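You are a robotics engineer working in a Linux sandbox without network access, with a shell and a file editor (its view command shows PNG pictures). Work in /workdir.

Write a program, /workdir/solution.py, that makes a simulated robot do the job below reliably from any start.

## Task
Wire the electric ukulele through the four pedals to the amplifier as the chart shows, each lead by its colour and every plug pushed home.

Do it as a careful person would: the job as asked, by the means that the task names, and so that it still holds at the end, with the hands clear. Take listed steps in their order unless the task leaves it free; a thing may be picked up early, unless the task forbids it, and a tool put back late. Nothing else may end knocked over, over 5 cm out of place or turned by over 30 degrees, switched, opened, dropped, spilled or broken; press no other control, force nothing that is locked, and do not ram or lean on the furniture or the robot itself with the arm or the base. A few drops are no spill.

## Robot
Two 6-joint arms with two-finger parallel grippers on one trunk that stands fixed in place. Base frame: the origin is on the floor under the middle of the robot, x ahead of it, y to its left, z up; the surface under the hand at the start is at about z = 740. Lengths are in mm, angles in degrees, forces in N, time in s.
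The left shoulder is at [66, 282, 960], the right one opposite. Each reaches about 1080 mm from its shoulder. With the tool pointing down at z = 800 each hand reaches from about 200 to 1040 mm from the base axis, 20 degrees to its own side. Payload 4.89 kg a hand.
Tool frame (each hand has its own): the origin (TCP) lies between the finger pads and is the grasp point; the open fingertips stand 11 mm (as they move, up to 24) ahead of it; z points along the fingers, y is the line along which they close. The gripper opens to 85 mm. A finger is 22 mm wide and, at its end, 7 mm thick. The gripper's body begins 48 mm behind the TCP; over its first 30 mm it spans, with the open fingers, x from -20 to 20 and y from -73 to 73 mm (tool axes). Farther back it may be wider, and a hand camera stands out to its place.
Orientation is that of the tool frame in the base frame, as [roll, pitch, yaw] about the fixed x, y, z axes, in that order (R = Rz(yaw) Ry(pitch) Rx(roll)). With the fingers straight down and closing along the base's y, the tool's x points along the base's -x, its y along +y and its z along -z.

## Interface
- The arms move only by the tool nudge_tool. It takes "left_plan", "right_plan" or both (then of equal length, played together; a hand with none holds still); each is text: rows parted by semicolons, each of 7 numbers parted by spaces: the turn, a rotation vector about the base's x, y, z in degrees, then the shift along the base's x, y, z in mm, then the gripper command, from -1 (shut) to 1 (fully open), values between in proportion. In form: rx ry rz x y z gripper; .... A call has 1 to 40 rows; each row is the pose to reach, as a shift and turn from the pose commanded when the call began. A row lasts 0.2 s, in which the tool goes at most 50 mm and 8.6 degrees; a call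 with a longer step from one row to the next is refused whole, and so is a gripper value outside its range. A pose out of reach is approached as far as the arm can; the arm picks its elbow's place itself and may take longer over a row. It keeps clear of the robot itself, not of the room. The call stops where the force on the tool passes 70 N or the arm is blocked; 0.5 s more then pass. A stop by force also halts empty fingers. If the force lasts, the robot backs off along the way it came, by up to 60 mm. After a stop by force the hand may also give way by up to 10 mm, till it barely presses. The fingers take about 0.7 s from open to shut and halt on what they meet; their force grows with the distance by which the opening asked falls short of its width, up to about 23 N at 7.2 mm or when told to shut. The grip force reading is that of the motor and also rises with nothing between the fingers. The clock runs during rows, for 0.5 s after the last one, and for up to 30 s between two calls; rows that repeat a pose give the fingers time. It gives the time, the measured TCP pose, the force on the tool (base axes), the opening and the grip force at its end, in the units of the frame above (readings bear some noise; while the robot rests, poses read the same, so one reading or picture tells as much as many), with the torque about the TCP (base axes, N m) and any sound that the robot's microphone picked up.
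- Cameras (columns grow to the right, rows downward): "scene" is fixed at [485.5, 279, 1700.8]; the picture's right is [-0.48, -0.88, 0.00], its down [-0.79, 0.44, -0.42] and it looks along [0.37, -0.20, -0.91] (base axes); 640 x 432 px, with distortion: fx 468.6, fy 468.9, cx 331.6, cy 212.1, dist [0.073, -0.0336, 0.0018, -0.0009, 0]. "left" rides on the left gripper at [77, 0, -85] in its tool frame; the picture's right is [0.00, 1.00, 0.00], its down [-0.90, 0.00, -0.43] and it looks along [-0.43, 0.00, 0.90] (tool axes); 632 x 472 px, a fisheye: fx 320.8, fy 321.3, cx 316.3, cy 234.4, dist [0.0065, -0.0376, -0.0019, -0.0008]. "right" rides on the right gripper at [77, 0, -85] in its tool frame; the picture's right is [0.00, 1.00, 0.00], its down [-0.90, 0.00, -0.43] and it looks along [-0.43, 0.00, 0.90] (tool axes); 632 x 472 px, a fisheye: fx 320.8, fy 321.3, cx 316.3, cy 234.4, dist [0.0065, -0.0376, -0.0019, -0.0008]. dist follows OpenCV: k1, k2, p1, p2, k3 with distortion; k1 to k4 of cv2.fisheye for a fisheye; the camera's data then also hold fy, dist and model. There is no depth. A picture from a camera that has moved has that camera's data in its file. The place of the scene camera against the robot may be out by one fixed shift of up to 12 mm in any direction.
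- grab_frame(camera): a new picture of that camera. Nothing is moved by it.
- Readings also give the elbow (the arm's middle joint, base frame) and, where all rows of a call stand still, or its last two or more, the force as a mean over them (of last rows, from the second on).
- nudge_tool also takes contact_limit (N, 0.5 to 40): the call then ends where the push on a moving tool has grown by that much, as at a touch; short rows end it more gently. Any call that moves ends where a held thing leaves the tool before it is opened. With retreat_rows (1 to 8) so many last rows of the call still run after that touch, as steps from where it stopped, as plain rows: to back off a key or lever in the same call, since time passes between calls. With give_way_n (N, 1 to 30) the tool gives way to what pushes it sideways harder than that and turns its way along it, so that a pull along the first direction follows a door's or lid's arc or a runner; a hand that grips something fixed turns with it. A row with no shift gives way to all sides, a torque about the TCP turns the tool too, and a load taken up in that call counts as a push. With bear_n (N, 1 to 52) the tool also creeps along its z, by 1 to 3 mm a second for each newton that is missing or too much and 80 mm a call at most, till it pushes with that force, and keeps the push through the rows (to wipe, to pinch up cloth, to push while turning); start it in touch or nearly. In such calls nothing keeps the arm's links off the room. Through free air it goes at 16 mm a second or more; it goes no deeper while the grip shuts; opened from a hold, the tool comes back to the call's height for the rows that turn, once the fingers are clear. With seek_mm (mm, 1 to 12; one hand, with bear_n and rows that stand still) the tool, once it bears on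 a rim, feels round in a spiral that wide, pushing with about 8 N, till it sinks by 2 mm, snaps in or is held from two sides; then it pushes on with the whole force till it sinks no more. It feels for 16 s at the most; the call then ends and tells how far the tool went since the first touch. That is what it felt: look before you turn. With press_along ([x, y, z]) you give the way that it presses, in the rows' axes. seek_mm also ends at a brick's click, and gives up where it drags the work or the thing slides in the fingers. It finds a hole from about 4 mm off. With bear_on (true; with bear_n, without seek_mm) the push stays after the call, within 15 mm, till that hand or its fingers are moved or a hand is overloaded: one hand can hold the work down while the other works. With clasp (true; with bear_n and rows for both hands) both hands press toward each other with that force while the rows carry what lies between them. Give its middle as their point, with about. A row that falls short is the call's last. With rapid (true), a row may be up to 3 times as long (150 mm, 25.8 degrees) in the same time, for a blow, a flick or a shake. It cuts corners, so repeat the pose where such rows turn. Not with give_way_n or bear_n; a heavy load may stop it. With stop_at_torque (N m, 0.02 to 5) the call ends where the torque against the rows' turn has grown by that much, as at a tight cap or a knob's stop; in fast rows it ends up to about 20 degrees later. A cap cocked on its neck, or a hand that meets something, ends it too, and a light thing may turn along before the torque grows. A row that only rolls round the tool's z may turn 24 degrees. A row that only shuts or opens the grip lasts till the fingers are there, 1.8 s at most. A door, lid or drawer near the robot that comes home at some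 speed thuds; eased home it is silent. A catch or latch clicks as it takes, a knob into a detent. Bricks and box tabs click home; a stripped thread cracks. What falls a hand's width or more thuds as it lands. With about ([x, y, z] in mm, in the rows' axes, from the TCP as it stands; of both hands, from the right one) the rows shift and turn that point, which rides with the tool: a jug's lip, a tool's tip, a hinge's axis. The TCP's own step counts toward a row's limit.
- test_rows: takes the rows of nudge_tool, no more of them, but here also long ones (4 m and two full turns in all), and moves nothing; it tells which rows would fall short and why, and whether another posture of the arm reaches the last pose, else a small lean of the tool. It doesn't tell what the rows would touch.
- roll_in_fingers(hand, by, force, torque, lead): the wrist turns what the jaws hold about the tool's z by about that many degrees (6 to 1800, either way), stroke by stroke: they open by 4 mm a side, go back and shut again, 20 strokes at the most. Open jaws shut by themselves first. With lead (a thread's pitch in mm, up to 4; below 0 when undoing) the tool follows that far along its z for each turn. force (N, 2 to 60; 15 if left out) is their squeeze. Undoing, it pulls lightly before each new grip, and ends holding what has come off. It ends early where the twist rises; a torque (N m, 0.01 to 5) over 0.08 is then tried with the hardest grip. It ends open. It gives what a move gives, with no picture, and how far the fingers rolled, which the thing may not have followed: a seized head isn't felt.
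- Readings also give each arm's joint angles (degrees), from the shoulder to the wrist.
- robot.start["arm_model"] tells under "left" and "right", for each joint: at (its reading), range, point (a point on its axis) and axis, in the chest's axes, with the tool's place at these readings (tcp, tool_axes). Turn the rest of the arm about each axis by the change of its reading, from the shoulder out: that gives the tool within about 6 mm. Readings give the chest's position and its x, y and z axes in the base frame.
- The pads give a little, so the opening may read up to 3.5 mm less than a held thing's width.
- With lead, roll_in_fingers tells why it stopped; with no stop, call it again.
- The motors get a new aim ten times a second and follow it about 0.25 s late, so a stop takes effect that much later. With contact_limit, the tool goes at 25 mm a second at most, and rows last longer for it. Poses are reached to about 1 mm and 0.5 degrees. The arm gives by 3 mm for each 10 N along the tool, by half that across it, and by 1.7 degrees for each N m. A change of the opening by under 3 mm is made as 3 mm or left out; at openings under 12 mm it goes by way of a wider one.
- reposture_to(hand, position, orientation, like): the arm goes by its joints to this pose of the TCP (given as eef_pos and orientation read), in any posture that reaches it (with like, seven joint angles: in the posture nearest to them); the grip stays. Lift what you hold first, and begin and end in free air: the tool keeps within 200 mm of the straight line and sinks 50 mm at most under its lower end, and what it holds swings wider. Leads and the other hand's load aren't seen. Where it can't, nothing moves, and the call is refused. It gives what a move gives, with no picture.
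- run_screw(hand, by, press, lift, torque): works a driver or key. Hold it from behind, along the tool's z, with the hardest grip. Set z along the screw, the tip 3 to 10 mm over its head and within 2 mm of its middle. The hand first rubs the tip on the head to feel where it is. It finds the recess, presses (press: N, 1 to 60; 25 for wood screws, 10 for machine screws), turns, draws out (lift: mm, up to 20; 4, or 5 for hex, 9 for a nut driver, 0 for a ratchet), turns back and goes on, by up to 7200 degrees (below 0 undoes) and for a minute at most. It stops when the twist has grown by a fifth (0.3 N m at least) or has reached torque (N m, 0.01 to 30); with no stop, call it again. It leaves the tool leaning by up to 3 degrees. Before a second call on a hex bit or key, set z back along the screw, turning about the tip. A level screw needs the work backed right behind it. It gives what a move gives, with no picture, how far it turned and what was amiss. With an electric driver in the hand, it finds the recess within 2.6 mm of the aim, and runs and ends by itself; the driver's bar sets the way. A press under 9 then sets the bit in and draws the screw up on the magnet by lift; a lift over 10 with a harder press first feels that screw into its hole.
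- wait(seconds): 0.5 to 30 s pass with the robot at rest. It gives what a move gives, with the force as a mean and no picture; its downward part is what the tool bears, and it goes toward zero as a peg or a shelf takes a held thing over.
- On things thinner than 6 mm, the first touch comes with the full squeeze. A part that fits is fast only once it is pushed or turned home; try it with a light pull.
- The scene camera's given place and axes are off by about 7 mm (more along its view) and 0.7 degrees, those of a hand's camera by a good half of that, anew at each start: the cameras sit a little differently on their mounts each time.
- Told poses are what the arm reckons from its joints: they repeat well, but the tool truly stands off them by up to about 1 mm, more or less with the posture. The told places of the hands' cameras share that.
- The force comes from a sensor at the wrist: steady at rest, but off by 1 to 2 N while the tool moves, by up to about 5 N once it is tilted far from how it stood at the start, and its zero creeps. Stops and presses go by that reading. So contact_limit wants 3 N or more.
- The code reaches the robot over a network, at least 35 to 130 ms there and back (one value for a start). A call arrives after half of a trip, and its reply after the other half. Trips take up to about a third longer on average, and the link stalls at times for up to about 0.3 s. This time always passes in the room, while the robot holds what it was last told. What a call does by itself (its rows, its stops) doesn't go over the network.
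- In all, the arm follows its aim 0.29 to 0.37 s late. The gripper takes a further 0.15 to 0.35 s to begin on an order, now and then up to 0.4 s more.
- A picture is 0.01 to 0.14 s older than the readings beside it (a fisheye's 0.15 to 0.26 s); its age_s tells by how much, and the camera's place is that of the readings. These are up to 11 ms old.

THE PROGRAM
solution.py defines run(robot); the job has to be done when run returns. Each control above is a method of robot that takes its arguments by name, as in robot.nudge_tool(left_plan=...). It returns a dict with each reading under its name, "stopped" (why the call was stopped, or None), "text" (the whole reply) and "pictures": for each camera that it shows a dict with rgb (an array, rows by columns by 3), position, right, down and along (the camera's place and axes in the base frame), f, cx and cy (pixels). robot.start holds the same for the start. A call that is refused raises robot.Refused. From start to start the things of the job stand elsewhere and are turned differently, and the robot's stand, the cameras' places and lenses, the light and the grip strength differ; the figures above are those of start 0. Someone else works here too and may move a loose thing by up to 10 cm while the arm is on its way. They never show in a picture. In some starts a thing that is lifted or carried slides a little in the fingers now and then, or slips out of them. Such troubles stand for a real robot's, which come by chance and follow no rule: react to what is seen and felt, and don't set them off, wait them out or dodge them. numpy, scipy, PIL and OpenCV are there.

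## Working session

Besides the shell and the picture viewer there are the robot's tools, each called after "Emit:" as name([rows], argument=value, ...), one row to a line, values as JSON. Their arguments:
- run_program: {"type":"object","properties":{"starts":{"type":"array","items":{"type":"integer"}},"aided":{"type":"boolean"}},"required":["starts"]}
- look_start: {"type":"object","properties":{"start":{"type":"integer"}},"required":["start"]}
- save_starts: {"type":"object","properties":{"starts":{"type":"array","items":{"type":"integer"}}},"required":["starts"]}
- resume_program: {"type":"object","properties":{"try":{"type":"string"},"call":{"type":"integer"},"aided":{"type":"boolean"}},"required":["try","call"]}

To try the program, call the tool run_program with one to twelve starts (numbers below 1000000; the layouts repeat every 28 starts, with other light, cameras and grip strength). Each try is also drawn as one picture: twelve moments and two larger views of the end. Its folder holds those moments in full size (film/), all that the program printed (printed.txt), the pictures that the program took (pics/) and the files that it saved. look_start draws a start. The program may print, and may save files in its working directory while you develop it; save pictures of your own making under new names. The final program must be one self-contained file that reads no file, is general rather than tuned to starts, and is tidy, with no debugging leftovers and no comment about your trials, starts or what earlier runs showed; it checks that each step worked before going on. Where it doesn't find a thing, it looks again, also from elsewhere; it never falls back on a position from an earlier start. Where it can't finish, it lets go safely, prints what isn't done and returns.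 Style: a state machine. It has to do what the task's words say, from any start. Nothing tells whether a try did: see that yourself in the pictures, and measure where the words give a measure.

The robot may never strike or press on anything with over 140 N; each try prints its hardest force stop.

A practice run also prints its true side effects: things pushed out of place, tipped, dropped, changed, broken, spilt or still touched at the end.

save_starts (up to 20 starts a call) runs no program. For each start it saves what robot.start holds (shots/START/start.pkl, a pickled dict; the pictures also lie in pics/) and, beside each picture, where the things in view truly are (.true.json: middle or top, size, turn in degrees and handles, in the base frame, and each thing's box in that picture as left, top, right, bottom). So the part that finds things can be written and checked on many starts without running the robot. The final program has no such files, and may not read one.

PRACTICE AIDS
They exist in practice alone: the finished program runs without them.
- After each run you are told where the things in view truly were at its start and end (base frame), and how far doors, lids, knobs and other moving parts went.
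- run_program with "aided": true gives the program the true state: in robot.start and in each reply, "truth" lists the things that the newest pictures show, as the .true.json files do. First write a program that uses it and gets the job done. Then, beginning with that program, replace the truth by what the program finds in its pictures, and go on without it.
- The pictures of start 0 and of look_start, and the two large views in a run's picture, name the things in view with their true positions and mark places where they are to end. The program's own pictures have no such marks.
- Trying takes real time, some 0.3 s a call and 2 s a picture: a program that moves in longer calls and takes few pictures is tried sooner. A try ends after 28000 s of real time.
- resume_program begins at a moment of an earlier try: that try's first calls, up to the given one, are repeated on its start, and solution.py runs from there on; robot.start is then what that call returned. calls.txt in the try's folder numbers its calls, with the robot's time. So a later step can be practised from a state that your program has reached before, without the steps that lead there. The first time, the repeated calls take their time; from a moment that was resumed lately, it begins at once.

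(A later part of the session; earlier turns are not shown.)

```bash
cd /workdir && sed -n 1220,1629p solution.py
```

```text
        self.held[hand] = Plug(held.centre * [1, 0, 1], unit(held.axis * [1, 0, 1]))

    def let_go(self, hand, opening):
        self.held[hand], self.ready[hand] = None, False
        self.rig.grip(hand, opening)
        self.plan.back_off(hand)

    def lift(self, hand, path):
        """Lifts a held plug along a path; lets go of it again where a cable turns out to be caught in the fingers."""
        if not self.plan.feel(hand, path):
            self.let_go(hand, WIDE)
            raise Setback(f"the {hand} hand could not lift the {self.lead.colour} plug")

    def put_down(self):
        """Lets go of whatever is held, the last plug just above the table behind the pedals."""
        holders = sorted((hand for hand in HANDS if self.held[hand]), key=lambda hand: self.rig.aim[hand].p[2])
        for hand in holders:
            if hand == holders[-1]:
                y = np.clip(np.mean([socket.point[1] for socket in self.lead.sockets.values()]), -200, 200)
                self.make_room(hand)
                next(self.plan.visit(hand, [Pose(np.array([self.station[0] + 40, y + aside, z]), DOWN)
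                                            for z in (800, 860) for aside in (0, -70, 70, -140, 140)]), None)
            self.let_go(hand, WIDE)

    def upright(self, hand, centre, azimuth=None):
        """The pose in which a hand holds its plug pin down at a point."""
        held = self.held[hand] if self.ready[hand] else GRASP
        return holding(held, Plug(centre, -Z), SIDE[hand] * TAKE_AZIMUTH if azimuth is None else azimuth)

    def aloft(self, hand):
        """The pose from which the other plug of the held lead hangs at the station."""
        R = turn(Z, -SIDE[hand] * 35) @ turn(X, SIDE[hand] * 150) @ leaning(180, 90)
        held = self.held[hand]
        return Pose(self.station + HANG_DROP * Z - R @ (held.centre - HANG_OFFSET * held.axis), R)

    def midway(self, hand, spread):
        """A pose halfway between upright and aloft, where the hands pass each other."""
        way = straight([self.upright(hand, self.station)], [self.aloft(hand)])[0]
        return Pose(self.station + [-30, SIDE[hand] * spread, 190], way.R[len(way.R) // 2])

    # -- picking a lead up

    def lying(self, view, colour, around=None, reach=330):
        """The plugs of a colour that a picture shows on the table, behind the pedals unless told where."""
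        if around is None:
            around = np.array([self.station[0] + 20, view.eye.p[1]])
        view.rebalance(view.table_gain([self.station[0] + 30, np.clip(view.eye.p[1], -150, 150)]))
        return find_lying(view, colour, around, reach, self.plan.hidden)

    def pinches(self, view, plug, hands):
        """The ways in which the hands can pinch a lying plug from above, by its barrel or by its pin."""
        others = [other for lead in self.leads if not lead.wired
                  for other in self.lying(view, lead.colour, plug.centre, 60) if norm(other.centre - plug.centre) > 8]
        foot = np.r_[plug.centre[:2], max(plug.centre[2] - BARREL_RADIUS, TABLE_Z) + 2]
        for along, aside in PINCH_SPOTS:
            spot = foot + along * normal_part(plug.axis, Z) + aside * np.cross(Z, plug.axis)
            drawback = along / 5 + abs(aside) / 3 + 40 * clutter(view, plug, along, aside, NARROW)
            drawback += 30 * ramp(room_among(others, spot, plug.axis, NARROW), 3, -2)
            drawback += 20 * sum(norm(spot - place) < 15 for place in self.lead.bad_pinches)
            for hand, lean in itertools.product(hands, (0, -12, 12, 24, 36)):
                R = leaning(angle_of(plug.axis[1], plug.axis[0]), lean)
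                pose = Pose(spot - FINGERTIP * R[:, 2] + FINGER_HALF_WIDTH * sin(abs(lean)) * Z, R)
                firm, soft = self.plan.room_above(hand, pose, NARROW, HOME[OTHER[hand]])
                if firm > 4:
                    merit = min(firm, 15) + min(soft, 10) / 2 + SIDE[hand] * spot[1] / 50 - abs(lean) / 4 - drawback
                    yield Pinch(merit, hand, pose, plug, spot, 2 * (PIN_RADIUS if along else BARREL_RADIUS))

    def best(self, pinches):
        if not pinches:
            raise Setback(f"no {self.lead.colour} plug is seen where a hand can take it")
        return max(pinches, key=lambda pinch: pinch.merit)

    def overviews(self):
        """Pictures of the table behind the pedals, by the nearer hand first and then from ever other places."""
        hands = HANDS if self.lead.lies_at > 0 else HANDS[::-1]
        for x, y, azimuth, lean in ((20, 130, 180, 15), (90, 60, 120, 0), (-10, 280, 200, 0)):
            for hand in hands:
                self.make_room(hand)
                self.rig.grip(hand, FULL_OPENING)
                middle = np.array([self.station[0] + x, SIDE[hand] * y, TABLE_Z])
                yield from self.views_from(hand, [facing(middle, leaning(SIDE[hand] * azimuth, lean), 330)])
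            hands = hands[::-1]

    def find(self):
        """Looks for the lead's plugs on the table and settles how to pick one up."""
        pinches = []
        for count, view in enumerate(self.overviews(), 1):
            for plug in self.lying(view, self.lead.colour):
                pinches += self.pinches(view, plug, HANDS)
            if pinches and (self.best(pinches).merit > 15 or count >= 2 + 2 * self.lead.put_off):
                break
        self.pinch = self.best(pinches)
        return self.pick_up

    def pick_up(self):
        """Looks at the chosen plug from near by, pinches it and lifts it off the table."""
        rig, hand, place = self.rig, self.pinch.hand, self.pinch.plug.centre

        def best_in_sight(views):
            plugs = self.lying(views[-1], self.lead.colour, place, 70)
            return self.best([pinch for plug in plugs for pinch in self.pinches(views[-1], plug, [hand])])

        self.make_room(hand)
        rig.grip(hand, NARROW)
        poses = [self.pinch.pose.shifted(110 * Z)]
        poses += [facing(place, leaning(azimuth, lean), 240) for azimuth, lean in ((180, -25), (115, 0), (245, 0))]
        self.pinch = pinch = self.search(self.views_from(hand, poses), best_in_sight)
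        self.plan.travel(hand, pinch.pose.shifted(110 * Z))
        stopped = rig.line(hand, pinch.pose.shifted(20 * Z), guard=12) or rig.line(hand, pinch.pose, pace=5, guard=8)
        if stopped and norm(rig.aim[hand].p - pinch.pose.p) > 5:
            self.let_go(hand, NARROW)
            raise Setback(f"something is in the way of the {hand} hand's fingers")
        self.close_on(hand, pinch.plug, pinch.width)
        self.raise_lead(hand)
        return self.decide

    # -- getting both plugs upright into the hands

    def raise_lead(self, hand):
        """Lifts the held plug, first straight up, until the other one hangs at the station."""
        start, goal = self.rig.aim[hand], self.aloft(hand)
        if norm(start.p - goal.p) < 10:
            return
        self.make_room(hand)
        up = self.plan.way_up(hand, start)
        for share in (1, 0.6, 0.3, 0):
            high = goal.shifted(share * (np.clip(start.p[1], -300, 300) - goal.p[1]) * Y)
            low = high.shifted(min(max(start.p[2], 1060) - high.p[2], 0) * Z)
            turning = self.rig.arms[hand].swing(up[-1], low)
            rest = Pose.joined(straight([low], [high]) + straight([high], [goal]))
            if self.plan.gap(hand, Pose.joined([turning, rest]), cables=False) > 0:
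                self.lift(hand, Pose.joined([up, turning]))
                return self.plan.go({hand: rest}, pace=15)
        raise Setback(f"the {hand} hand cannot lift the lead")

    def view_at_rest(self, hand):
        """A picture taken once the hanging plug has stopped swinging."""
        view = self.rig.look(hand)
        for _ in range(12):
            self.rig.wait(2.8)
            before, view = view, self.rig.look(hand)
            if not stirred(before, view):
                break
        return view

    def approach_hanging(self, hand, plug):
        """Brings a hand up to a hanging plug, not from where its cable curves to; gives the side that it comes from."""
        def drawback(azimuth):
            return 170 * max(0, plug.axis @ heading(azimuth) - 0.1) + abs(abs(azimuth) - TAKE_AZIMUTH) / 10

        plan = self.plan
        hanging = Box(Pose(plug.centre - 80 * plug.axis, frame_along(plug.axis, X)), np.array([125, 10, 10]))
        for azimuth in sorted(SIDE[hand] * np.arange(60, 221, 20), key=drawback):
            grasp = holding(GRASP, plug, azimuth)
            plan.cables["hanging"] = hanging
            path = plan.route(hand, grasp.backed(60))
            del plan.cables["hanging"]
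            if path is not None and plan.gap(hand, straight([path[-1]], [grasp])[0], cables=False) > 0:
                plan.go({hand: path}, pace=25)
                return azimuth
        raise Setback(f"the {hand} hand cannot get to the hanging {self.lead.colour} plug")

    def spot_hanging(self, hand):
        """The hanging plug, and the pictures from several sides in which a hand has found it."""
        poses = [facing(self.station, leaning(SIDE[hand] * azimuth, lean), 230)
                 for azimuth, lean in ((90, 35), (140, 35), (115, 50), (165, 25))]
        self.plan.travel(hand, poses[0])
        first = self.view_at_rest(hand)
        if self.rig.opening(OTHER[hand]) < 2:
            raise Setback(f"the {self.lead.colour} lead has slipped from the {OTHER[hand]} hand")
        return self.search(self.views_from(hand, poses[1:]), lambda later: (
            find_hanging([first] + later, self.lead.colour, self.station), [first] + later))

    def take(self):
        """Lets the free plug hang from one hand and takes it with the other, ready to be pushed in."""
        rig, colour = self.rig, self.lead.colour
        hand = "right" if self.held["left"] else "left"
        self.raise_lead(OTHER[hand])
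        rig.grip(hand, WIDE)
        rough, views = self.spot_hanging(hand)
        azimuth = self.approach_hanging(hand, rough)
        views.append(rig.look(hand))
        plug = PlugFit(views, colour).refine(rough, COARSE + FINE)
        if norm(plug.centre - rough.centre) > 6:
            raise Setback(f"the {colour} plug does not hang still")
        rig.reach(hand, holding(GRASP, plug, azimuth), pace=12)
        self.close_on(hand, PlugFit(views + [rig.look(hand)], colour).refine(plug, FINE))
        self.ready[hand] = True
        return self.decide

    def dangle(self):
        """Lets go of a plug that is not held well, so that it hangs from the other hand."""
        hand = "right" if self.ready["left"] else "left"
        holder = OTHER[hand]
        last = {hand: self.upright(hand, self.station + 25 * heading(SIDE[hand] * TAKE_AZIMUTH) + 30 * Z),
                holder: self.aloft(holder)}
        self.plan.carry([{h: self.midway(h, spread) for h in HANDS}, last] for spread in (95, 120))
        self.let_go(hand, WIDE)
        return self.decide

    # -- plugging in

    def approach_azimuth(self, hand, socket):
        """The side on which the wrist has most room while the hand pushes a plug into a socket."""
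        scores, liked = {}, PUSH_AZIMUTHS[socket.refusals % len(PUSH_AZIMUTHS)]
        for azimuth in SIDE[hand] * np.arange(110, 211, 10):
            seated = self.upright(hand, socket.plug().centre, azimuth)
            firm, soft = self.plan.room_above(hand, seated, NARROW, WITHDRAWN[OTHER[hand]])
            spare = self.rig.arms[hand].joints(self.over(hand, socket, HOVER, azimuth))[1]
            scores[azimuth] = 3 * min(firm, 10) + min(soft, 8) + 5 * min(spare, 4) - abs(abs(azimuth) - liked) / 10
        return max(scores, key=scores.get)

    def over(self, hand, socket, height, azimuth):
        """The pose in which the tip of the hand's plug is at a height above a socket."""
        return self.upright(hand, socket.plug(-height).centre, azimuth)

    def bring_pair(self, hand, socket, azimuth):
        """Brings one plug low over its socket, the other hand keeping the cable slack; gives a picture on the way."""
        other = OTHER[hand]
        aside = socket.point + SIDE[other] * 170 * Y + 40 * X
        aside[2] = max(end.point[2] for end in self.lead.sockets.values())
        stages = [{h: self.upright(h, self.station + [0, SIDE[h] * 85, 50]) for h in HANDS}]
        top = max(HANDS, key=lambda h: self.rig.aim[h].p[2])
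        if self.rig.aim[top].p[2] > HANG_Z + 250:
            stages.insert(0, {**stages[0], top: self.midway(top, 100)})
        beside = [self.upright(other, aside + 175 * Z, SIDE[other] * turned) for turned in (140, 120, 160)]
        self.plan.carry(stages + [{hand: self.over(hand, socket, HOVER, azimuth), other: pose}] for pose in beside)
        view = self.rig.look(hand)
        self.plan.carry([[{hand: self.over(hand, socket, 20, azimuth), other: self.rig.aim[other].shifted(-40 * Z)}]])
        return view

    def bring_last(self, hand, socket, azimuth):
        """Brings a lead's second plug low over its socket; gives a picture on the way."""
        self.plan.carry([[{**self.rig.aim, hand: self.over(hand, socket, 70, azimuth)}]])
        view = self.rig.look(hand)
        self.rig.line(hand, self.over(hand, socket, 20, azimuth))
        return view

    def relocate(self, hand, socket):
        """Finds a loose device's socket anew, with the hand that holds the plug for it."""
        def views():
            azimuth = self.approach_azimuth(hand, socket)
            for turned, shift in ((0, 0), (-30, 30 * Z), (30, -SIDE[hand] * 60 * Y), (0, [-50, 0, 20])):
                pose = self.over(hand, socket, 110, azimuth + turned).shifted(70 * heading(azimuth + turned) + shift)
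                stages = [{**self.rig.aim, hand: pose}]
                if self.plan.in_step(stages)[1] >= 0:
                    self.plan.carry([stages])
                    yield self.rig.look(hand)

        find = LOOSE[socket.device]
        socket.point, self.plan.solid[socket.device] = self.search(views(), lambda seen: find(seen[-1], socket.point))

    def depth(self, hand, socket):
        return socket.point[2] - self.held[hand].out_of(self.rig.measured(hand)).tip[2]

    def enter(self, hand, socket, azimuth):
        """Feels for the hole with the pin and pushes; tells whether the plug has snapped home at once."""
        rig, snaps = self.rig, self.rig.snaps
        for offset in (0, 6, -6):
            start = self.over(hand, socket, 5, azimuth).shifted(offset * heading(azimuth))
            rig.reach(hand, start, pace=5, guard=8)
            rig.stay(hand, 4, bear_n=24, seek_mm=4, press_along=[0, 0, -1])
            if rig.snaps > snaps or self.depth(hand, socket) > 7:
                rig.ease(hand)
                return rig.snaps > snaps
            rig.line(hand, start.shifted(12 * Z), pace=5)
            if not self.holds(hand, 2 * BARREL_RADIUS):
                break
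        self.ready[hand] = False
        raise Setback(f"the {self.lead.colour} plug does not find its socket")

    def grasp_standing(self, hand, plug, azimuth):
        """Takes a square hold of a plug that stands in a socket."""
        self.rig.grip(hand, NARROW)
        self.rig.reach(hand, holding(GRASP, plug, azimuth), pace=5, guard=12)
        self.close_on(hand, plug)
        self.ready[hand] = True

    def press_home(self, hand, socket, azimuth, depth):
        """Takes a new hold of a plug that is part of the way in and pushes; tells whether it has snapped home."""
        rig, snaps = self.rig, self.rig.snaps
        for _ in range(4):
            depth = min(depth, PIN_LENGTH)
            self.grasp_standing(hand, socket.plug(depth), azimuth)
            rig.line(hand, rig.aim[hand].shifted((depth - PIN_LENGTH - 16) * Z), pace=1.5, guard=28)
            rig.ease(hand)
            before, depth = depth, self.depth(hand, socket)
            if rig.snaps > snaps or before > PIN_LENGTH - 6 and depth - before < 2:
                break
        return rig.snaps > snaps

    def withdraw(self, hand, socket):
        """Leaves a plug in its socket, and notes the room that it and its cable take."""
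        plan, key = self.plan, (self.lead.colour, hand)
        socket.filled = True
        self.let_go(hand, NARROW)
        plan.solid[key] = Box.standing(socket.point, 0, (14, 14, 42), socket.point[2])
        plan.travel(hand, HOME[hand])
        plan.cables[key] = Box.standing(socket.point - SIDE[hand] * 20 * Y, 0, (30, 60, 75), socket.point[2])

    def insert(self):
        """Pushes one plug home; a pedal's socket comes before that of a device that stands loose.

        A plug that a cable keeps from its seat is drawn out for a new try, unless a loose device would come with it.
        """
        sockets = self.lead.sockets
        hand = min((hand for hand in HANDS if not sockets[hand].filled), key=lambda hand: sockets[hand].device in LOOSE)
        socket = sockets[hand]
        if socket.device in LOOSE:
            self.relocate(hand, socket)
        azimuth = self.approach_azimuth(hand, socket)
        bring = self.bring_pair if self.held[OTHER[hand]] else self.bring_last
        views = [bring(hand, socket, azimuth), self.rig.look(hand)]
        if not self.holds(hand, 2 * BARREL_RADIUS):
            raise Setback(f"the {self.lead.colour} plug has slipped in the {hand} hand")
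        self.held[hand] = find_held(views, self.lead.colour, self.held[hand])
        marks = socket_marks(views[-1], socket.point, 6)
        if marks and marks[0][1] > 0.7:
            socket.point = marks[0][0]
        elif socket.device in LOOSE and not marks:
            raise Setback(f"the socket for the {self.lead.colour} plug is no longer where it was")
        socket.home = (self.enter(hand, socket, azimuth)
                       or self.press_home(hand, socket, azimuth, self.depth(hand, socket)))
        if not socket.home and socket.device not in LOOSE and socket.refusals < TRIES_IN_A_ROW:
            socket.refusals += 1
            self.rig.line(hand, self.rig.aim[hand].shifted((PIN_LENGTH + 15) * Z), pace=3)
            raise Setback(f"something keeps the {self.lead.colour} plug from going home")
        self.withdraw(hand, socket)
        return self.decide

    def approach_standing(self, hand, socket):
        """Brings an empty hand up to the plug in a socket; gives the side from which it comes."""
        for boxes in (self.plan.solid, self.plan.cables):
            boxes.pop((self.lead.colour, hand), None)
        self.plan.travel(OTHER[hand], WITHDRAWN[OTHER[hand]])
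        self.rig.grip(hand, NARROW)
        azimuth = self.approach_azimuth(hand, socket)
        near = holding(GRASP, socket.plug(), azimuth).backed(50)
        self.plan.travel(hand, near.shifted([-30, 0, 90]))
        self.rig.line(hand, near, pace=15)
        return azimuth

    def unplug(self):
        """Pulls out a plug whose mate has got away, so that the lead can hang from it again."""
        hand = "left" if self.lead.sockets["left"].filled else "right"
        socket = self.lead.sockets[hand]
        self.put_down()
        azimuth = self.approach_standing(hand, socket)
        socket.filled = False
        self.grasp_standing(hand, socket.plug(), azimuth)
        stopped = self.rig.line(hand, self.rig.aim[hand].shifted(40 * Z), pace=3)
        if stopped or not self.holds(hand, 2 * BARREL_RADIUS):
            self.withdraw(hand, socket)
            raise Setback(f"the {self.lead.colour} plug does not come out")
        return self.decide

    # -- ending

    def inspect(self):
        """Looks over all plugs from the front; one that has come out or stands proud is seen to."""
        views = []
        points = sorted((socket.point for lead in self.leads for socket in lead.sockets.values()), key=lambda p: -p[1])
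        for hand, row in zip(HANDS, (points, points[::-1])):
            self.make_room(hand)
            self.rig.grip(hand, FULL_OPENING)
            views += self.views_from(hand, [facing(np.mean(row[i:i + 3], axis=0), leaning(azimuth, 30), 300)
                                            for i in (0, 3) for azimuth in (180, SIDE[hand] * 145)])
        for lead in self.leads:
            for socket in lead.sockets.values():
                socket.proud = stand_out(views, lead.colour, socket.plug(), socket.point) if socket.filled else 0.0
                if socket.proud > PIN_LENGTH:
                    self.lead, socket.filled = lead, False
                    return self.decide
        return self.reseat if self.doubtful() else self.finish

    def doubtful(self):
        return [(lead, hand, socket) for lead in self.leads for hand, socket in lead.sockets.items()
                if socket.filled and not socket.reseated and (socket.proud > 1.2 or not socket.home)]

    def reseat(self):
        """Pushes once more on each plug that has not snapped in or seems to stand proud."""
        for lead, hand, socket in self.doubtful():
            self.lead, socket.reseated = lead, True
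            azimuth = self.approach_standing(hand, socket)
            with suppress(Setback):
                socket.home |= self.press_home(hand, socket, azimuth, PIN_LENGTH - socket.proud)
            self.withdraw(hand, socket)
        return self.inspect

    def finish(self):
        """Empties and clears the hands, and tells what is not done."""
        with suppress(Exception):
            self.put_down()
        for hand in HANDS:
            with suppress(Exception):
                self.rig.grip(hand, FULL_OPENING)
                self.plan.travel(hand, HOME[hand])
        undone = [lead.colour for lead in self.leads
                  if not lead.wired or any(not socket.home or socket.proud > 3 for socket in lead.sockets.values())]
        if not self.leads:
            print("Not done: the devices and the chart were not made out, so nothing is wired.")
        elif undone:
            print("Not done: these leads are not home at both ends:", ", ".join(undone))
        else:
            print("All leads are wired.")
        return None


def run(robot):
    Job(robot).run()
```

```bash
cd /workdir && python3 - <<'E'
import glob,cv2,numpy as np,os
fs=sorted(glob.glob('runs/028_start183/pics/*.png'))
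fs=[f for f in fs if 227<=int(os.path.basename(f)[:3])<=300]
ims=[]
for f in fs:
    im=cv2.resize(cv2.imread(f),(400,299))
    cv2.putText(im,os.path.basename(f)[:-4],(5,20),0,0.6,(0,255,255),2)
    ims.append(im)
while len(ims)%5: ims.append(np.zeros_like(ims[0]))
cv2.imwrite('/tmp/a.png',np.vstack([np.hstack(ims[i:i+5]) for i in range(0,len(ims),5)]))
im=cv2.imread('runs/028_start183/pics/139_left.png'); im2=cv2.imread('runs/028_start183/pics/135_left.png')
cv2.imwrite('/tmp/b.png',np.hstack([cv2.resize(im2[110:330,200:420],None,fx=4,fy=4,interpolation=cv2.INTER_CUBIC),cv2.resize(im[180:400,220:440],None,fx=4,fy=4,interpolation=cv2.INTER_CUBIC)]))
E
```

```text
(no output)
```

View /tmp/a.png

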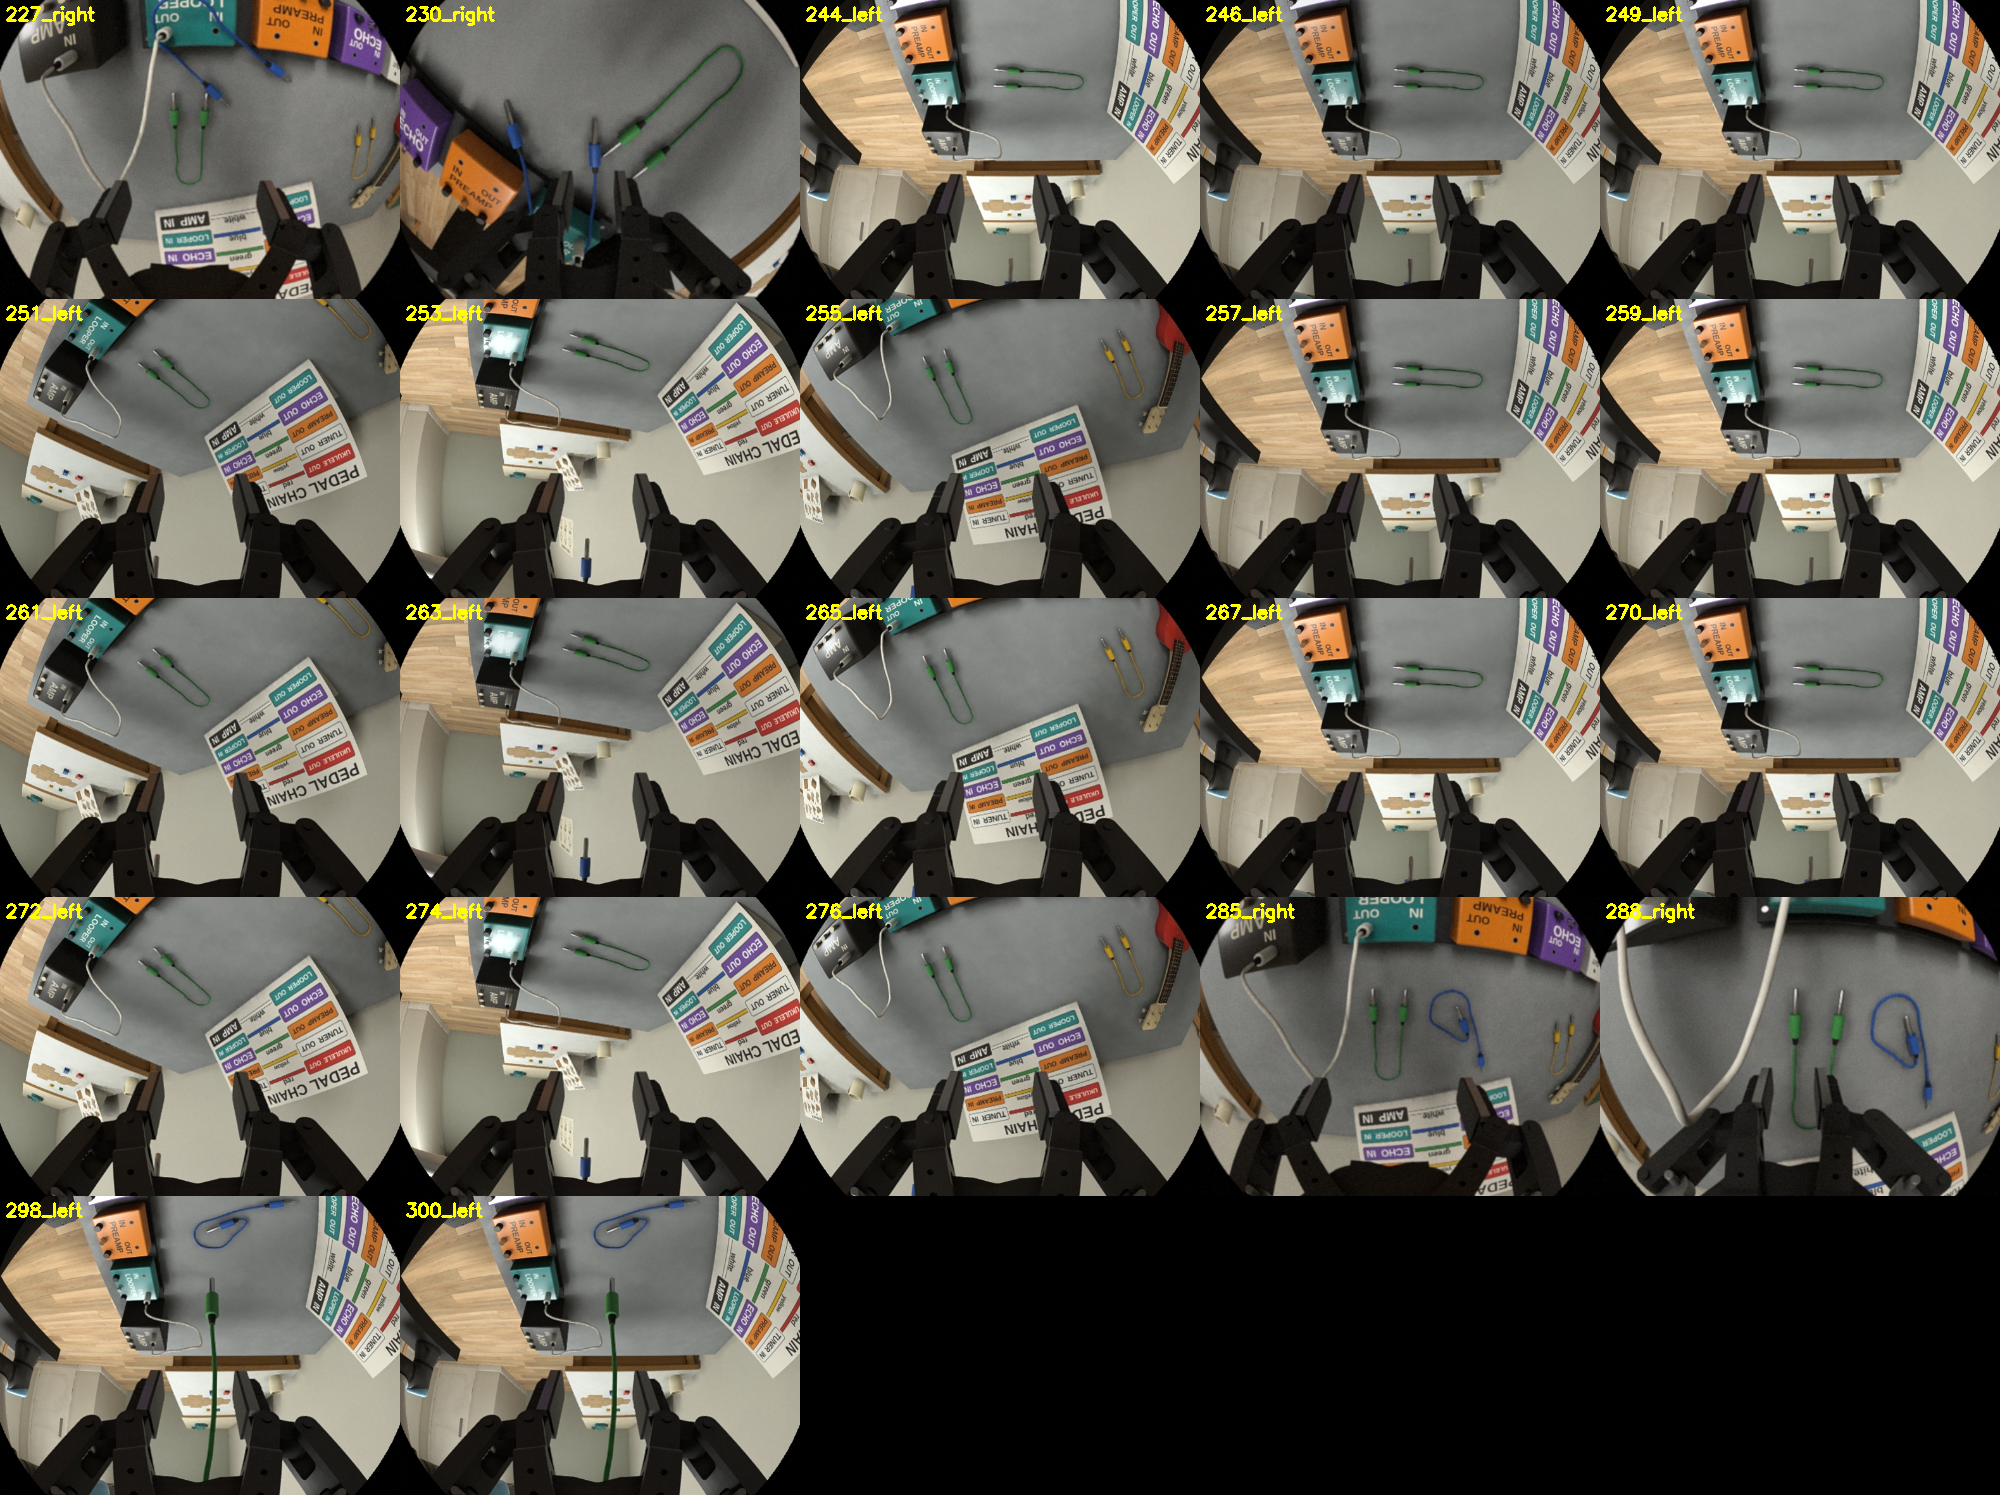

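View /tmp/b.png

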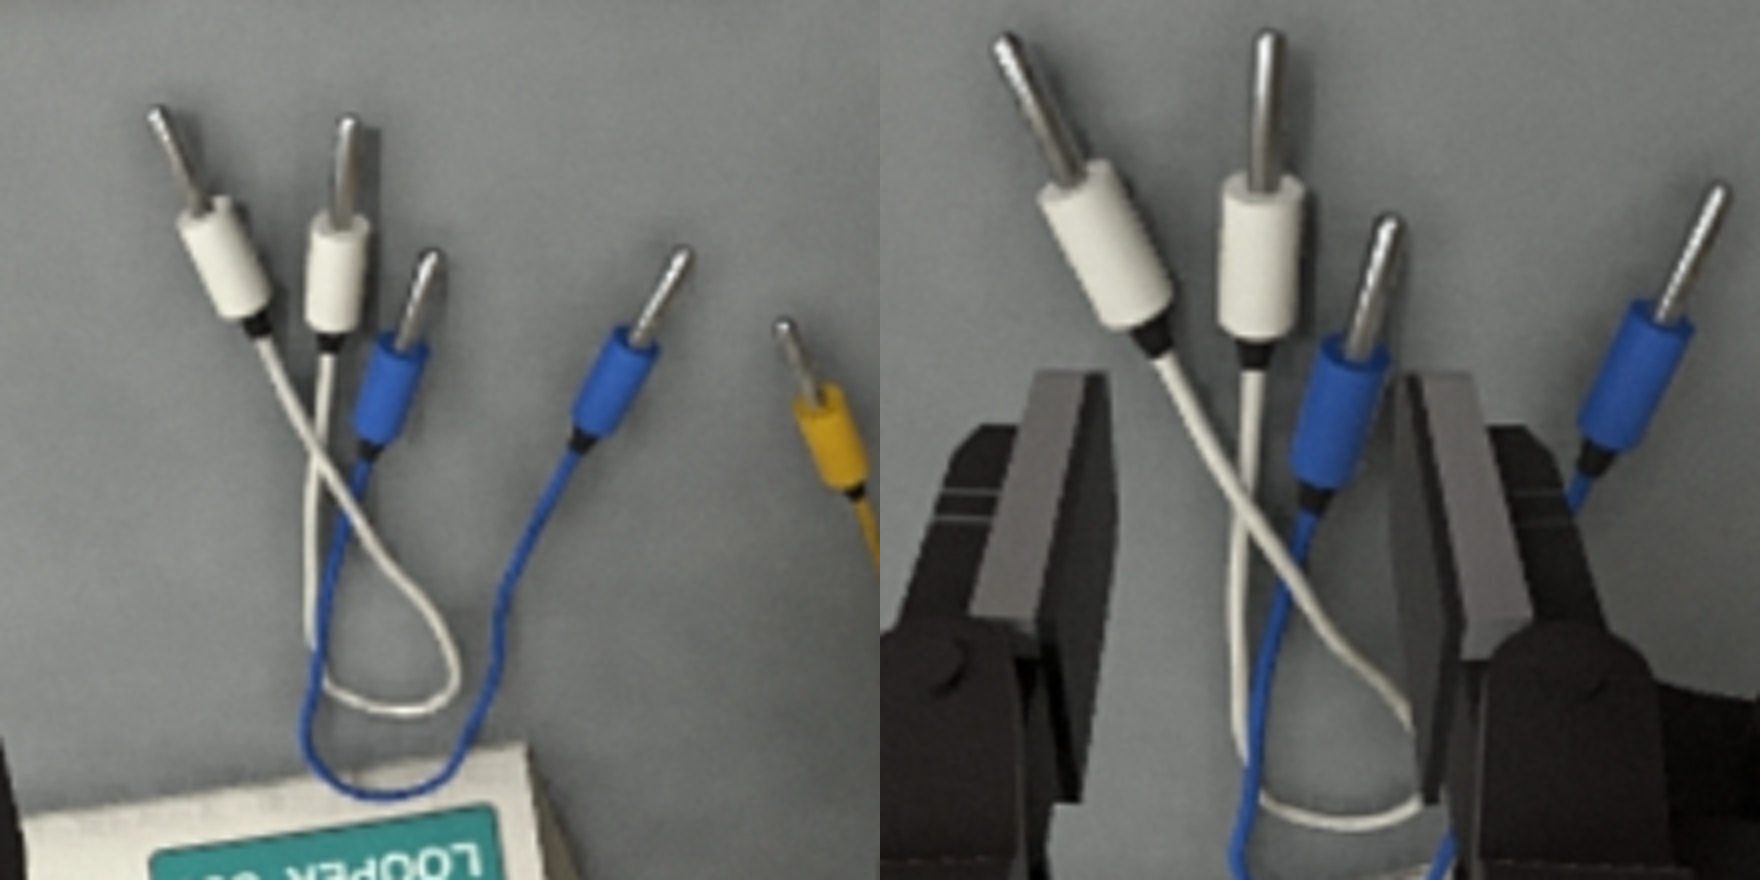

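Emit:
run_program(starts=[211,2815,28015,56015,84015,420015])

```text
start 211: the program ran to its end; ended at 960 s after 379 calls; force stops 0; side effects: none; picture: runs/031_start211/film.png
truly, at the start (base frame, mm): red lead middle [965.0, -98.0, 743.0]; red plug middle [877.0, -19.0, 747.0], turned -120.0 degrees; red plug middle [853.0, -64.0, 747.0], turned -118.0 degrees; yellow lead middle [984.0, 307.0, 743.0]; yellow plug middle [871.0, 274.0, 747.0], turned -62.0 degrees; yellow plug middle [895.0, 230.0, 747.0], turned -62.0 degrees; green lead middle [963.0, -150.0, 745.0]; green plug middle [849.0, -118.0, 747.0], turned -98.0 degrees; green plug middle [847.0, -171.0, 747.0], turned -91.0 degrees; blue lead middle [987.0, 116.0, 748.0]; blue plug middle [876.0, 175.0, 747.0], turned -111.0 degrees; blue plug middle [878.0, 115.0, 747.0], turned -107.0 degrees; white lead middle [950.0, 99.0, 746.0]; white plug middle [841.0, 101.0, 748.0], turned 82.0 degrees; white plug middle [837.0, 69.0, 747.0], turned 107.0 degrees; practice amplifier middle [681.0, -295.0, 795.0], turned -92.0 degrees
truly, at the end (base frame, mm): red lead middle [680.0, 344.0, 895.0]; red plug middle [694.0, 402.0, 782.0], turned -52.0 degrees; red plug middle [713.0, 283.0, 796.0], turned 155.0 degrees; yellow lead middle [674.0, 121.0, 849.0]; yellow plug middle [713.0, 227.0, 796.0], turned 60.0 degrees; yellow plug middle [713.0, 23.0, 796.0], turned -136.0 degrees; green lead middle [687.0, 66.0, 889.0]; green plug middle [713.0, 153.0, 796.0], turned -11.0 degrees; green plug middle [713.0, -33.0, 796.0], turned 115.0 degrees; blue lead middle [754.0, -1.0, 870.0]; blue plug middle [713.0, 97.0, 796.0], turned -156.0 degrees; blue plug middle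 [713.0, -107.0, 796.0], turned 10.0 degrees; white lead middle [767.0, -207.0, 895.0]; white plug middle [713.0, -163.0, 796.0], turned -178.0 degrees; white plug middle [715.0, -262.0, 844.0], turned -118.0 degrees; practice amplifier middle [681.0, -295.0, 795.0], turned -92.0 degrees
All leads are wired.

start 2815: the program ran to its end; ended at 953 s after 374 calls; force stops 0; side effects: none; picture: runs/031_start2815/film.png
truly, at the start (base frame, mm): red lead middle [965.0, -98.0, 743.0]; red plug middle [877.0, -19.0, 747.0], turned -120.0 degrees; red plug middle [853.0, -64.0, 747.0], turned -118.0 degrees; yellow lead middle [984.0, 307.0, 743.0]; yellow plug middle [871.0, 274.0, 747.0], turned -62.0 degrees; yellow plug middle [895.0, 230.0, 747.0], turned -62.0 degrees; green lead middle [963.0, -150.0, 745.0]; green plug middle [849.0, -118.0, 747.0], turned -98.0 degrees; green plug middle [847.0, -171.0, 747.0], turned -91.0 degrees; blue lead middle [987.0, 116.0, 748.0]; blue plug middle [876.0, 175.0, 747.0], turned -111.0 degrees; blue plug middle [878.0, 115.0, 747.0], turned -107.0 degrees; white lead middle [950.0, 99.0, 746.0]; white plug middle [841.0, 101.0, 748.0], turned 82.0 degrees; white plug middle [837.0, 69.0, 747.0], turned 107.0 degrees; practice amplifier middle [681.0, -295.0, 795.0], turned -92.0 degrees
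truly, at the end (base frame, mm): red lead middle [682.0, 343.0, 895.0]; red plug middle [694.0, 402.0, 782.0], turned -55.0 degrees; red plug middle [713.0, 283.0, 796.0], turned 158.0 degrees; yellow lead middle [675.0, 121.0, 849.0]; yellow plug middle [713.0, 227.0, 796.0], turned 64.0 degrees; yellow plug middle [713.0, 23.0, 796.0], turned -139.0 degrees; green lead middle [756.0, 53.0, 868.0]; green plug middle [713.0, -33.0, 796.0], turned 119.0 degrees; green plug middle [713.0, 153.0, 796.0], turned -30.0 degrees; blue lead middle [676.0, -3.0, 834.0]; blue plug middle [713.0, -107.0, 796.0], turned 5.0 degrees; blue plug middle [713.0, 97.0, 796.0], turned -145.0 degrees; white lead middle [762.0, -196.0, 902.0]; white plug middle [713.0, -163.0, 796.0], turned -168.0 degrees; white plug middle [715.0, -262.0, 844.0], turned -66.0 degrees; practice amplifier middle [681.0, -295.0, 795.0], turned -92.0 degrees
All leads are wired.

start 28015: the program ran to its end; ended at 936 s after 382 calls; force stops 0; side effects: none; picture: runs/031_start28015/film.png
truly, at the start (base frame, mm): red lead middle [965.0, -98.0, 743.0]; red plug middle [877.0, -19.0, 747.0], turned -120.0 degrees; red plug middle [853.0, -64.0, 747.0], turned -118.0 degrees; yellow lead middle [984.0, 307.0, 743.0]; yellow plug middle [871.0, 274.0, 747.0], turned -62.0 degrees; yellow plug middle [895.0, 230.0, 747.0], turned -62.0 degrees; green lead middle [963.0, -150.0, 745.0]; green plug middle [849.0, -118.0, 747.0], turned -98.0 degrees; green plug middle [847.0, -171.0, 747.0], turned -91.0 degrees; blue lead middle [987.0, 116.0, 748.0]; blue plug middle [876.0, 175.0, 747.0], turned -111.0 degrees; blue plug middle [878.0, 115.0, 747.0], turned -107.0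 degrees; white lead middle [950.0, 99.0, 746.0]; white plug middle [841.0, 101.0, 748.0], turned 82.0 degrees; white plug middle [837.0, 69.0, 747.0], turned 107.0 degrees; practice amplifier middle [681.0, -295.0, 795.0], turned -92.0 degrees
truly, at the end (base frame, mm): red lead middle [679.0, 343.0, 894.0]; red plug middle [694.0, 402.0, 782.0], turned -53.0 degrees; red plug middle [713.0, 283.0, 796.0], turned 157.0 degrees; yellow lead middle [741.0, 133.0, 877.0]; yellow plug middle [713.0, 23.0, 796.0], turned -131.0 degrees; yellow plug middle [713.0, 227.0, 796.0], turned 62.0 degrees; green lead middle [753.0, 54.0, 875.0]; green plug middle [713.0, -33.0, 796.0], turned 118.0 degrees; green plug middle [713.0, 153.0, 796.0], turned -28.0 degrees; blue lead middle [675.0, -3.0, 834.0]; blue plug middle [713.0, -107.0, 796.0], turned 6.0 degrees; blue plug middle [713.0, 97.0, 796.0], turned -145.0 degrees; white lead middle [763.0, -198.0, 902.0]; white plug middle [713.0, -163.0, 796.0], turned 180.0 degrees; white plug middle [715.0, -262.0, 844.0], turned -72.0 degrees; practice amplifier middle [681.0, -295.0, 795.0], turned -92.0 degrees
All leads are wired.

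start 56015: the program ran to its end; ended at 982 s after 386 calls; force stops 0; side effects: none; picture: runs/031_start56015/film.png
truly, at the start (base frame, mm): red lead middle [965.0, -98.0, 743.0]; red plug middle [877.0, -19.0, 747.0], turned -120.0 degrees; red plug middle [853.0, -64.0, 747.0], turned -118.0 degrees; yellow lead middle [984.0, 307.0, 743.0]; yellow plug middle [871.0, 274.0, 747.0], turned -62.0 degrees; yellow plug middle [895.0, 230.0, 747.0], turned -62.0 degrees; green lead middle [963.0, -150.0, 745.0]; green plug middle [849.0, -118.0, 747.0], turned -98.0 degrees; green plug middle [847.0, -171.0, 747.0], turned -91.0 degrees; blue lead middle [987.0, 116.0, 748.0]; blue plug middle [876.0, 175.0, 747.0], turned -111.0 degrees; blue plug middle [878.0, 115.0, 747.0], turned -107.0 degrees; white lead middle [950.0, 99.0, 746.0]; white plug middle [841.0, 101.0, 748.0], turned 82.0 degrees; white plug middle [837.0, 69.0, 747.0], turned 107.0 degrees; practice amplifier middle [681.0, -295.0, 795.0], turned -92.0 degrees
truly, at the end (base frame, mm): red lead middle [679.0, 343.0, 894.0]; red plug middle [694.0, 402.0, 782.0], turned -53.0 degrees; red plug middle [713.0, 283.0, 796.0], turned 157.0 degrees; yellow lead middle [675.0, 122.0, 850.0]; yellow plug middle [713.0, 227.0, 796.0], turned 61.0 degrees; yellow plug middle [713.0, 23.0, 796.0], turned -137.0 degrees; green lead middle [688.0, 66.0, 889.0]; green plug middle [713.0, 153.0, 796.0], turned -10.0 degrees; green plug middle [713.0, -33.0, 796.0], turned 114.0 degrees; blue lead middle [673.0, -5.0, 836.0]; blue plug middle [713.0, -107.0, 796.0], turned 7.0 degrees; blue plug middle [713.0, 97.0, 796.0], turned -145.0 degrees; white lead middle [759.0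, -191.0, 903.0]; white plug middle [713.0, -163.0, 796.0], turned -167.0 degrees; white plug middle [715.0, -262.0, 844.0], turned -36.0 degrees; practice amplifier middle [681.0, -295.0, 795.0], turned -92.0 degrees
All leads are wired.

start 84015: the program ran to its end; ended at 1968 s after 802 calls; force stops 0; side effects: none; picture: runs/031_start84015/film.png
truly, at the start (base frame, mm): red lead middle [965.0, -98.0, 743.0]; red plug middle [877.0, -19.0, 747.0], turned -120.0 degrees; red plug middle [853.0, -64.0, 747.0], turned -118.0 degrees; yellow lead middle [984.0, 307.0, 743.0]; yellow plug middle [871.0, 274.0, 747.0], turned -62.0 degrees; yellow plug middle [895.0, 230.0, 747.0], turned -62.0 degrees; green lead middle [963.0, -150.0, 745.0]; green plug middle [849.0, -118.0, 747.0], turned -98.0 degrees; green plug middle [847.0, -171.0, 747.0], turned -91.0 degrees; blue lead middle [987.0, 116.0, 748.0]; blue plug middle [876.0, 175.0, 747.0], turned -111.0 degrees; blue plug middle [878.0, 115.0, 747.0], turned -107.0 degrees; white lead middle [950.0, 99.0, 746.0]; white plug middle [841.0, 101.0, 748.0], turned 82.0 degrees; white plug middle [837.0, 69.0, 747.0], turned 107.0 degrees; practice amplifier middle [681.0, -295.0, 795.0], turned -92.0 degrees
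truly, at the end (base frame, mm): red lead middle [681.0, 343.0, 895.0]; red plug middle [694.0, 402.0, 782.0], turned -57.0 degrees; red plug middle [713.0, 283.0, 796.0], turned 164.0 degrees; yellow lead middle [685.0, 126.0, 878.0]; yellow plug middle [713.0, 227.0, 796.0], turned 51.0 degrees; yellow plug middle [713.0, 23.0, 796.0], turned -176.0 degrees; green lead middle [740.0, 56.0, 825.0]; green plug middle [713.0, 153.0, 796.0], turned -177.0 degrees; green plug middle [713.0, -33.0, 796.0], turned 110.0 degrees; blue lead middle [952.0, -143.0, 743.0]; blue plug middle [939.0, -28.0, 747.0], turned -161.0 degrees; blue plug middle [914.0, -33.0, 747.0], turned -171.0 degrees; white lead middle [764.0, -205.0, 897.0]; white plug middle [713.0, -163.0, 796.0], turned 151.0 degrees; white plug middle [715.0, -262.0, 844.0], turned -145.0 degrees; practice amplifier middle [681.0, -295.0, 795.0], turned -92.0 degrees
pick_up: no blue plug is seen where a hand can take it
pick_up: no blue plug is seen where a hand can take it
pick_up: no blue plug is seen where a hand can take it
insert: the green plug does not find its socket
pick_up: no blue plug is seen where a hand can take it
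pick_up: no blue plug is seen where a hand can take it
pick_up: no blue plug is seen where a hand can take it
pick_up: no blue plug is seen where a hand can take it
pick_up: no blue plug is seen where a hand can take it
pick_up: no blue plug is seen where a hand can take it
pick_up: no blue plug is seen where a hand can take it
pick_up: no blue plug is seen where a hand can take it
pick_up: no blue plug is seen where a hand can take it
pick_up: no blue plug is seen where a hand can take it
pick_up: no blue plug is seen where a hand can take it
pick_up: no blue plug is seen where a hand can take it
pick_up: no blue plug is seen where a hand can take it
pick_up: no blue plug is seen where a hand can take it
pick_up: no blue plug is seen where a hand can take it
pick_up: no blue plug is seen where a hand can take it
pick_up: no blue plug is seen where a hand can take it
pick_up: no blue plug is seen where a hand can take it
pick_up: no blue plug is seen where a hand can take it
pick_up: no blue plug is seen where a hand can take it
pick_up: no blue plug is seen where a hand can take it
pick_up: no blue plug is seen where a hand can take it
pick_up: no blue plug is seen where a hand can take it
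pick_up: no blue plug is seen where a hand can take it
pick_up: no blue plug is seen where a hand can take it
pick_up: no blue plug is seen where a hand can take it
pick_up: no blue plug is seen where a hand can take it
Not done: these leads are not home at both ends: blue

start 420015: the program ran to its end; ended at 935 s after 384 calls; force stops 0; side effects: none; picture: runs/031_start420015/film.png
truly, at the start (base frame, mm): red lead middle [965.0, -98.0, 743.0]; red plug middle [877.0, -19.0, 747.0], turned -120.0 degrees; red plug middle [853.0, -64.0, 747.0], turned -118.0 degrees; yellow lead middle [984.0, 307.0, 743.0]; yellow plug middle [871.0, 274.0, 747.0], turned -62.0 degrees; yellow plug middle [895.0, 230.0, 747.0], turned -62.0 degrees; green lead middle [963.0, -150.0, 745.0]; green plug middle [849.0, -118.0, 747.0], turned -98.0 degrees; green plug middle [847.0, -171.0, 747.0], turned -91.0 degrees; blue lead middle [987.0, 116.0, 748.0]; blue plug middle [876.0, 175.0, 747.0], turned -111.0 degrees; blue plug middle [878.0, 115.0, 747.0], turned -107.0 degrees; white lead middle [950.0, 99.0, 746.0]; white plug middle [841.0, 101.0, 748.0], turned 82.0 degrees; white plug middle [837.0, 69.0, 747.0], turned 107.0 degrees; practice amplifier middle [681.0, -295.0, 795.0], turned -92.0 degrees
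truly, at the end (base frame, mm): red lead middle [682.0, 343.0, 895.0]; red plug middle [694.0, 402.0, 782.0], turned -56.0 degrees; red plug middle [713.0, 283.0, 796.0], turned 161.0 degrees; yellow lead middle [675.0, 121.0, 850.0]; yellow plug middle [713.0, 227.0, 796.0], turned 58.0 degrees; yellow plug middle [713.0, 23.0, 796.0], turned -134.0 degrees; green lead middle [690.0, 66.0, 891.0]; green plug middle [713.0, 153.0, 796.0], turned -17.0 degrees; green plug middle [713.0, -33.0, 796.0], turned 122.0 degrees; blue lead middle [752.0, 0.0, 876.0]; blue plug middle [713.0, 97.0, 796.0], turned -142.0 degrees; blue plug middle [713.0, -107.0, 796.0], turned 3.0 degrees; white lead middle [768.0, -200.0, 886.0]; white plug middle [713.0, -163.0, 796.0], turned -170.0 degrees; white plug middle [715.0, -262.0, 844.0], turned -67.0 degrees; practice amplifier middle [681.0, -295.0, 795.0], turned -92.0 degrees
All leads are wired.
```

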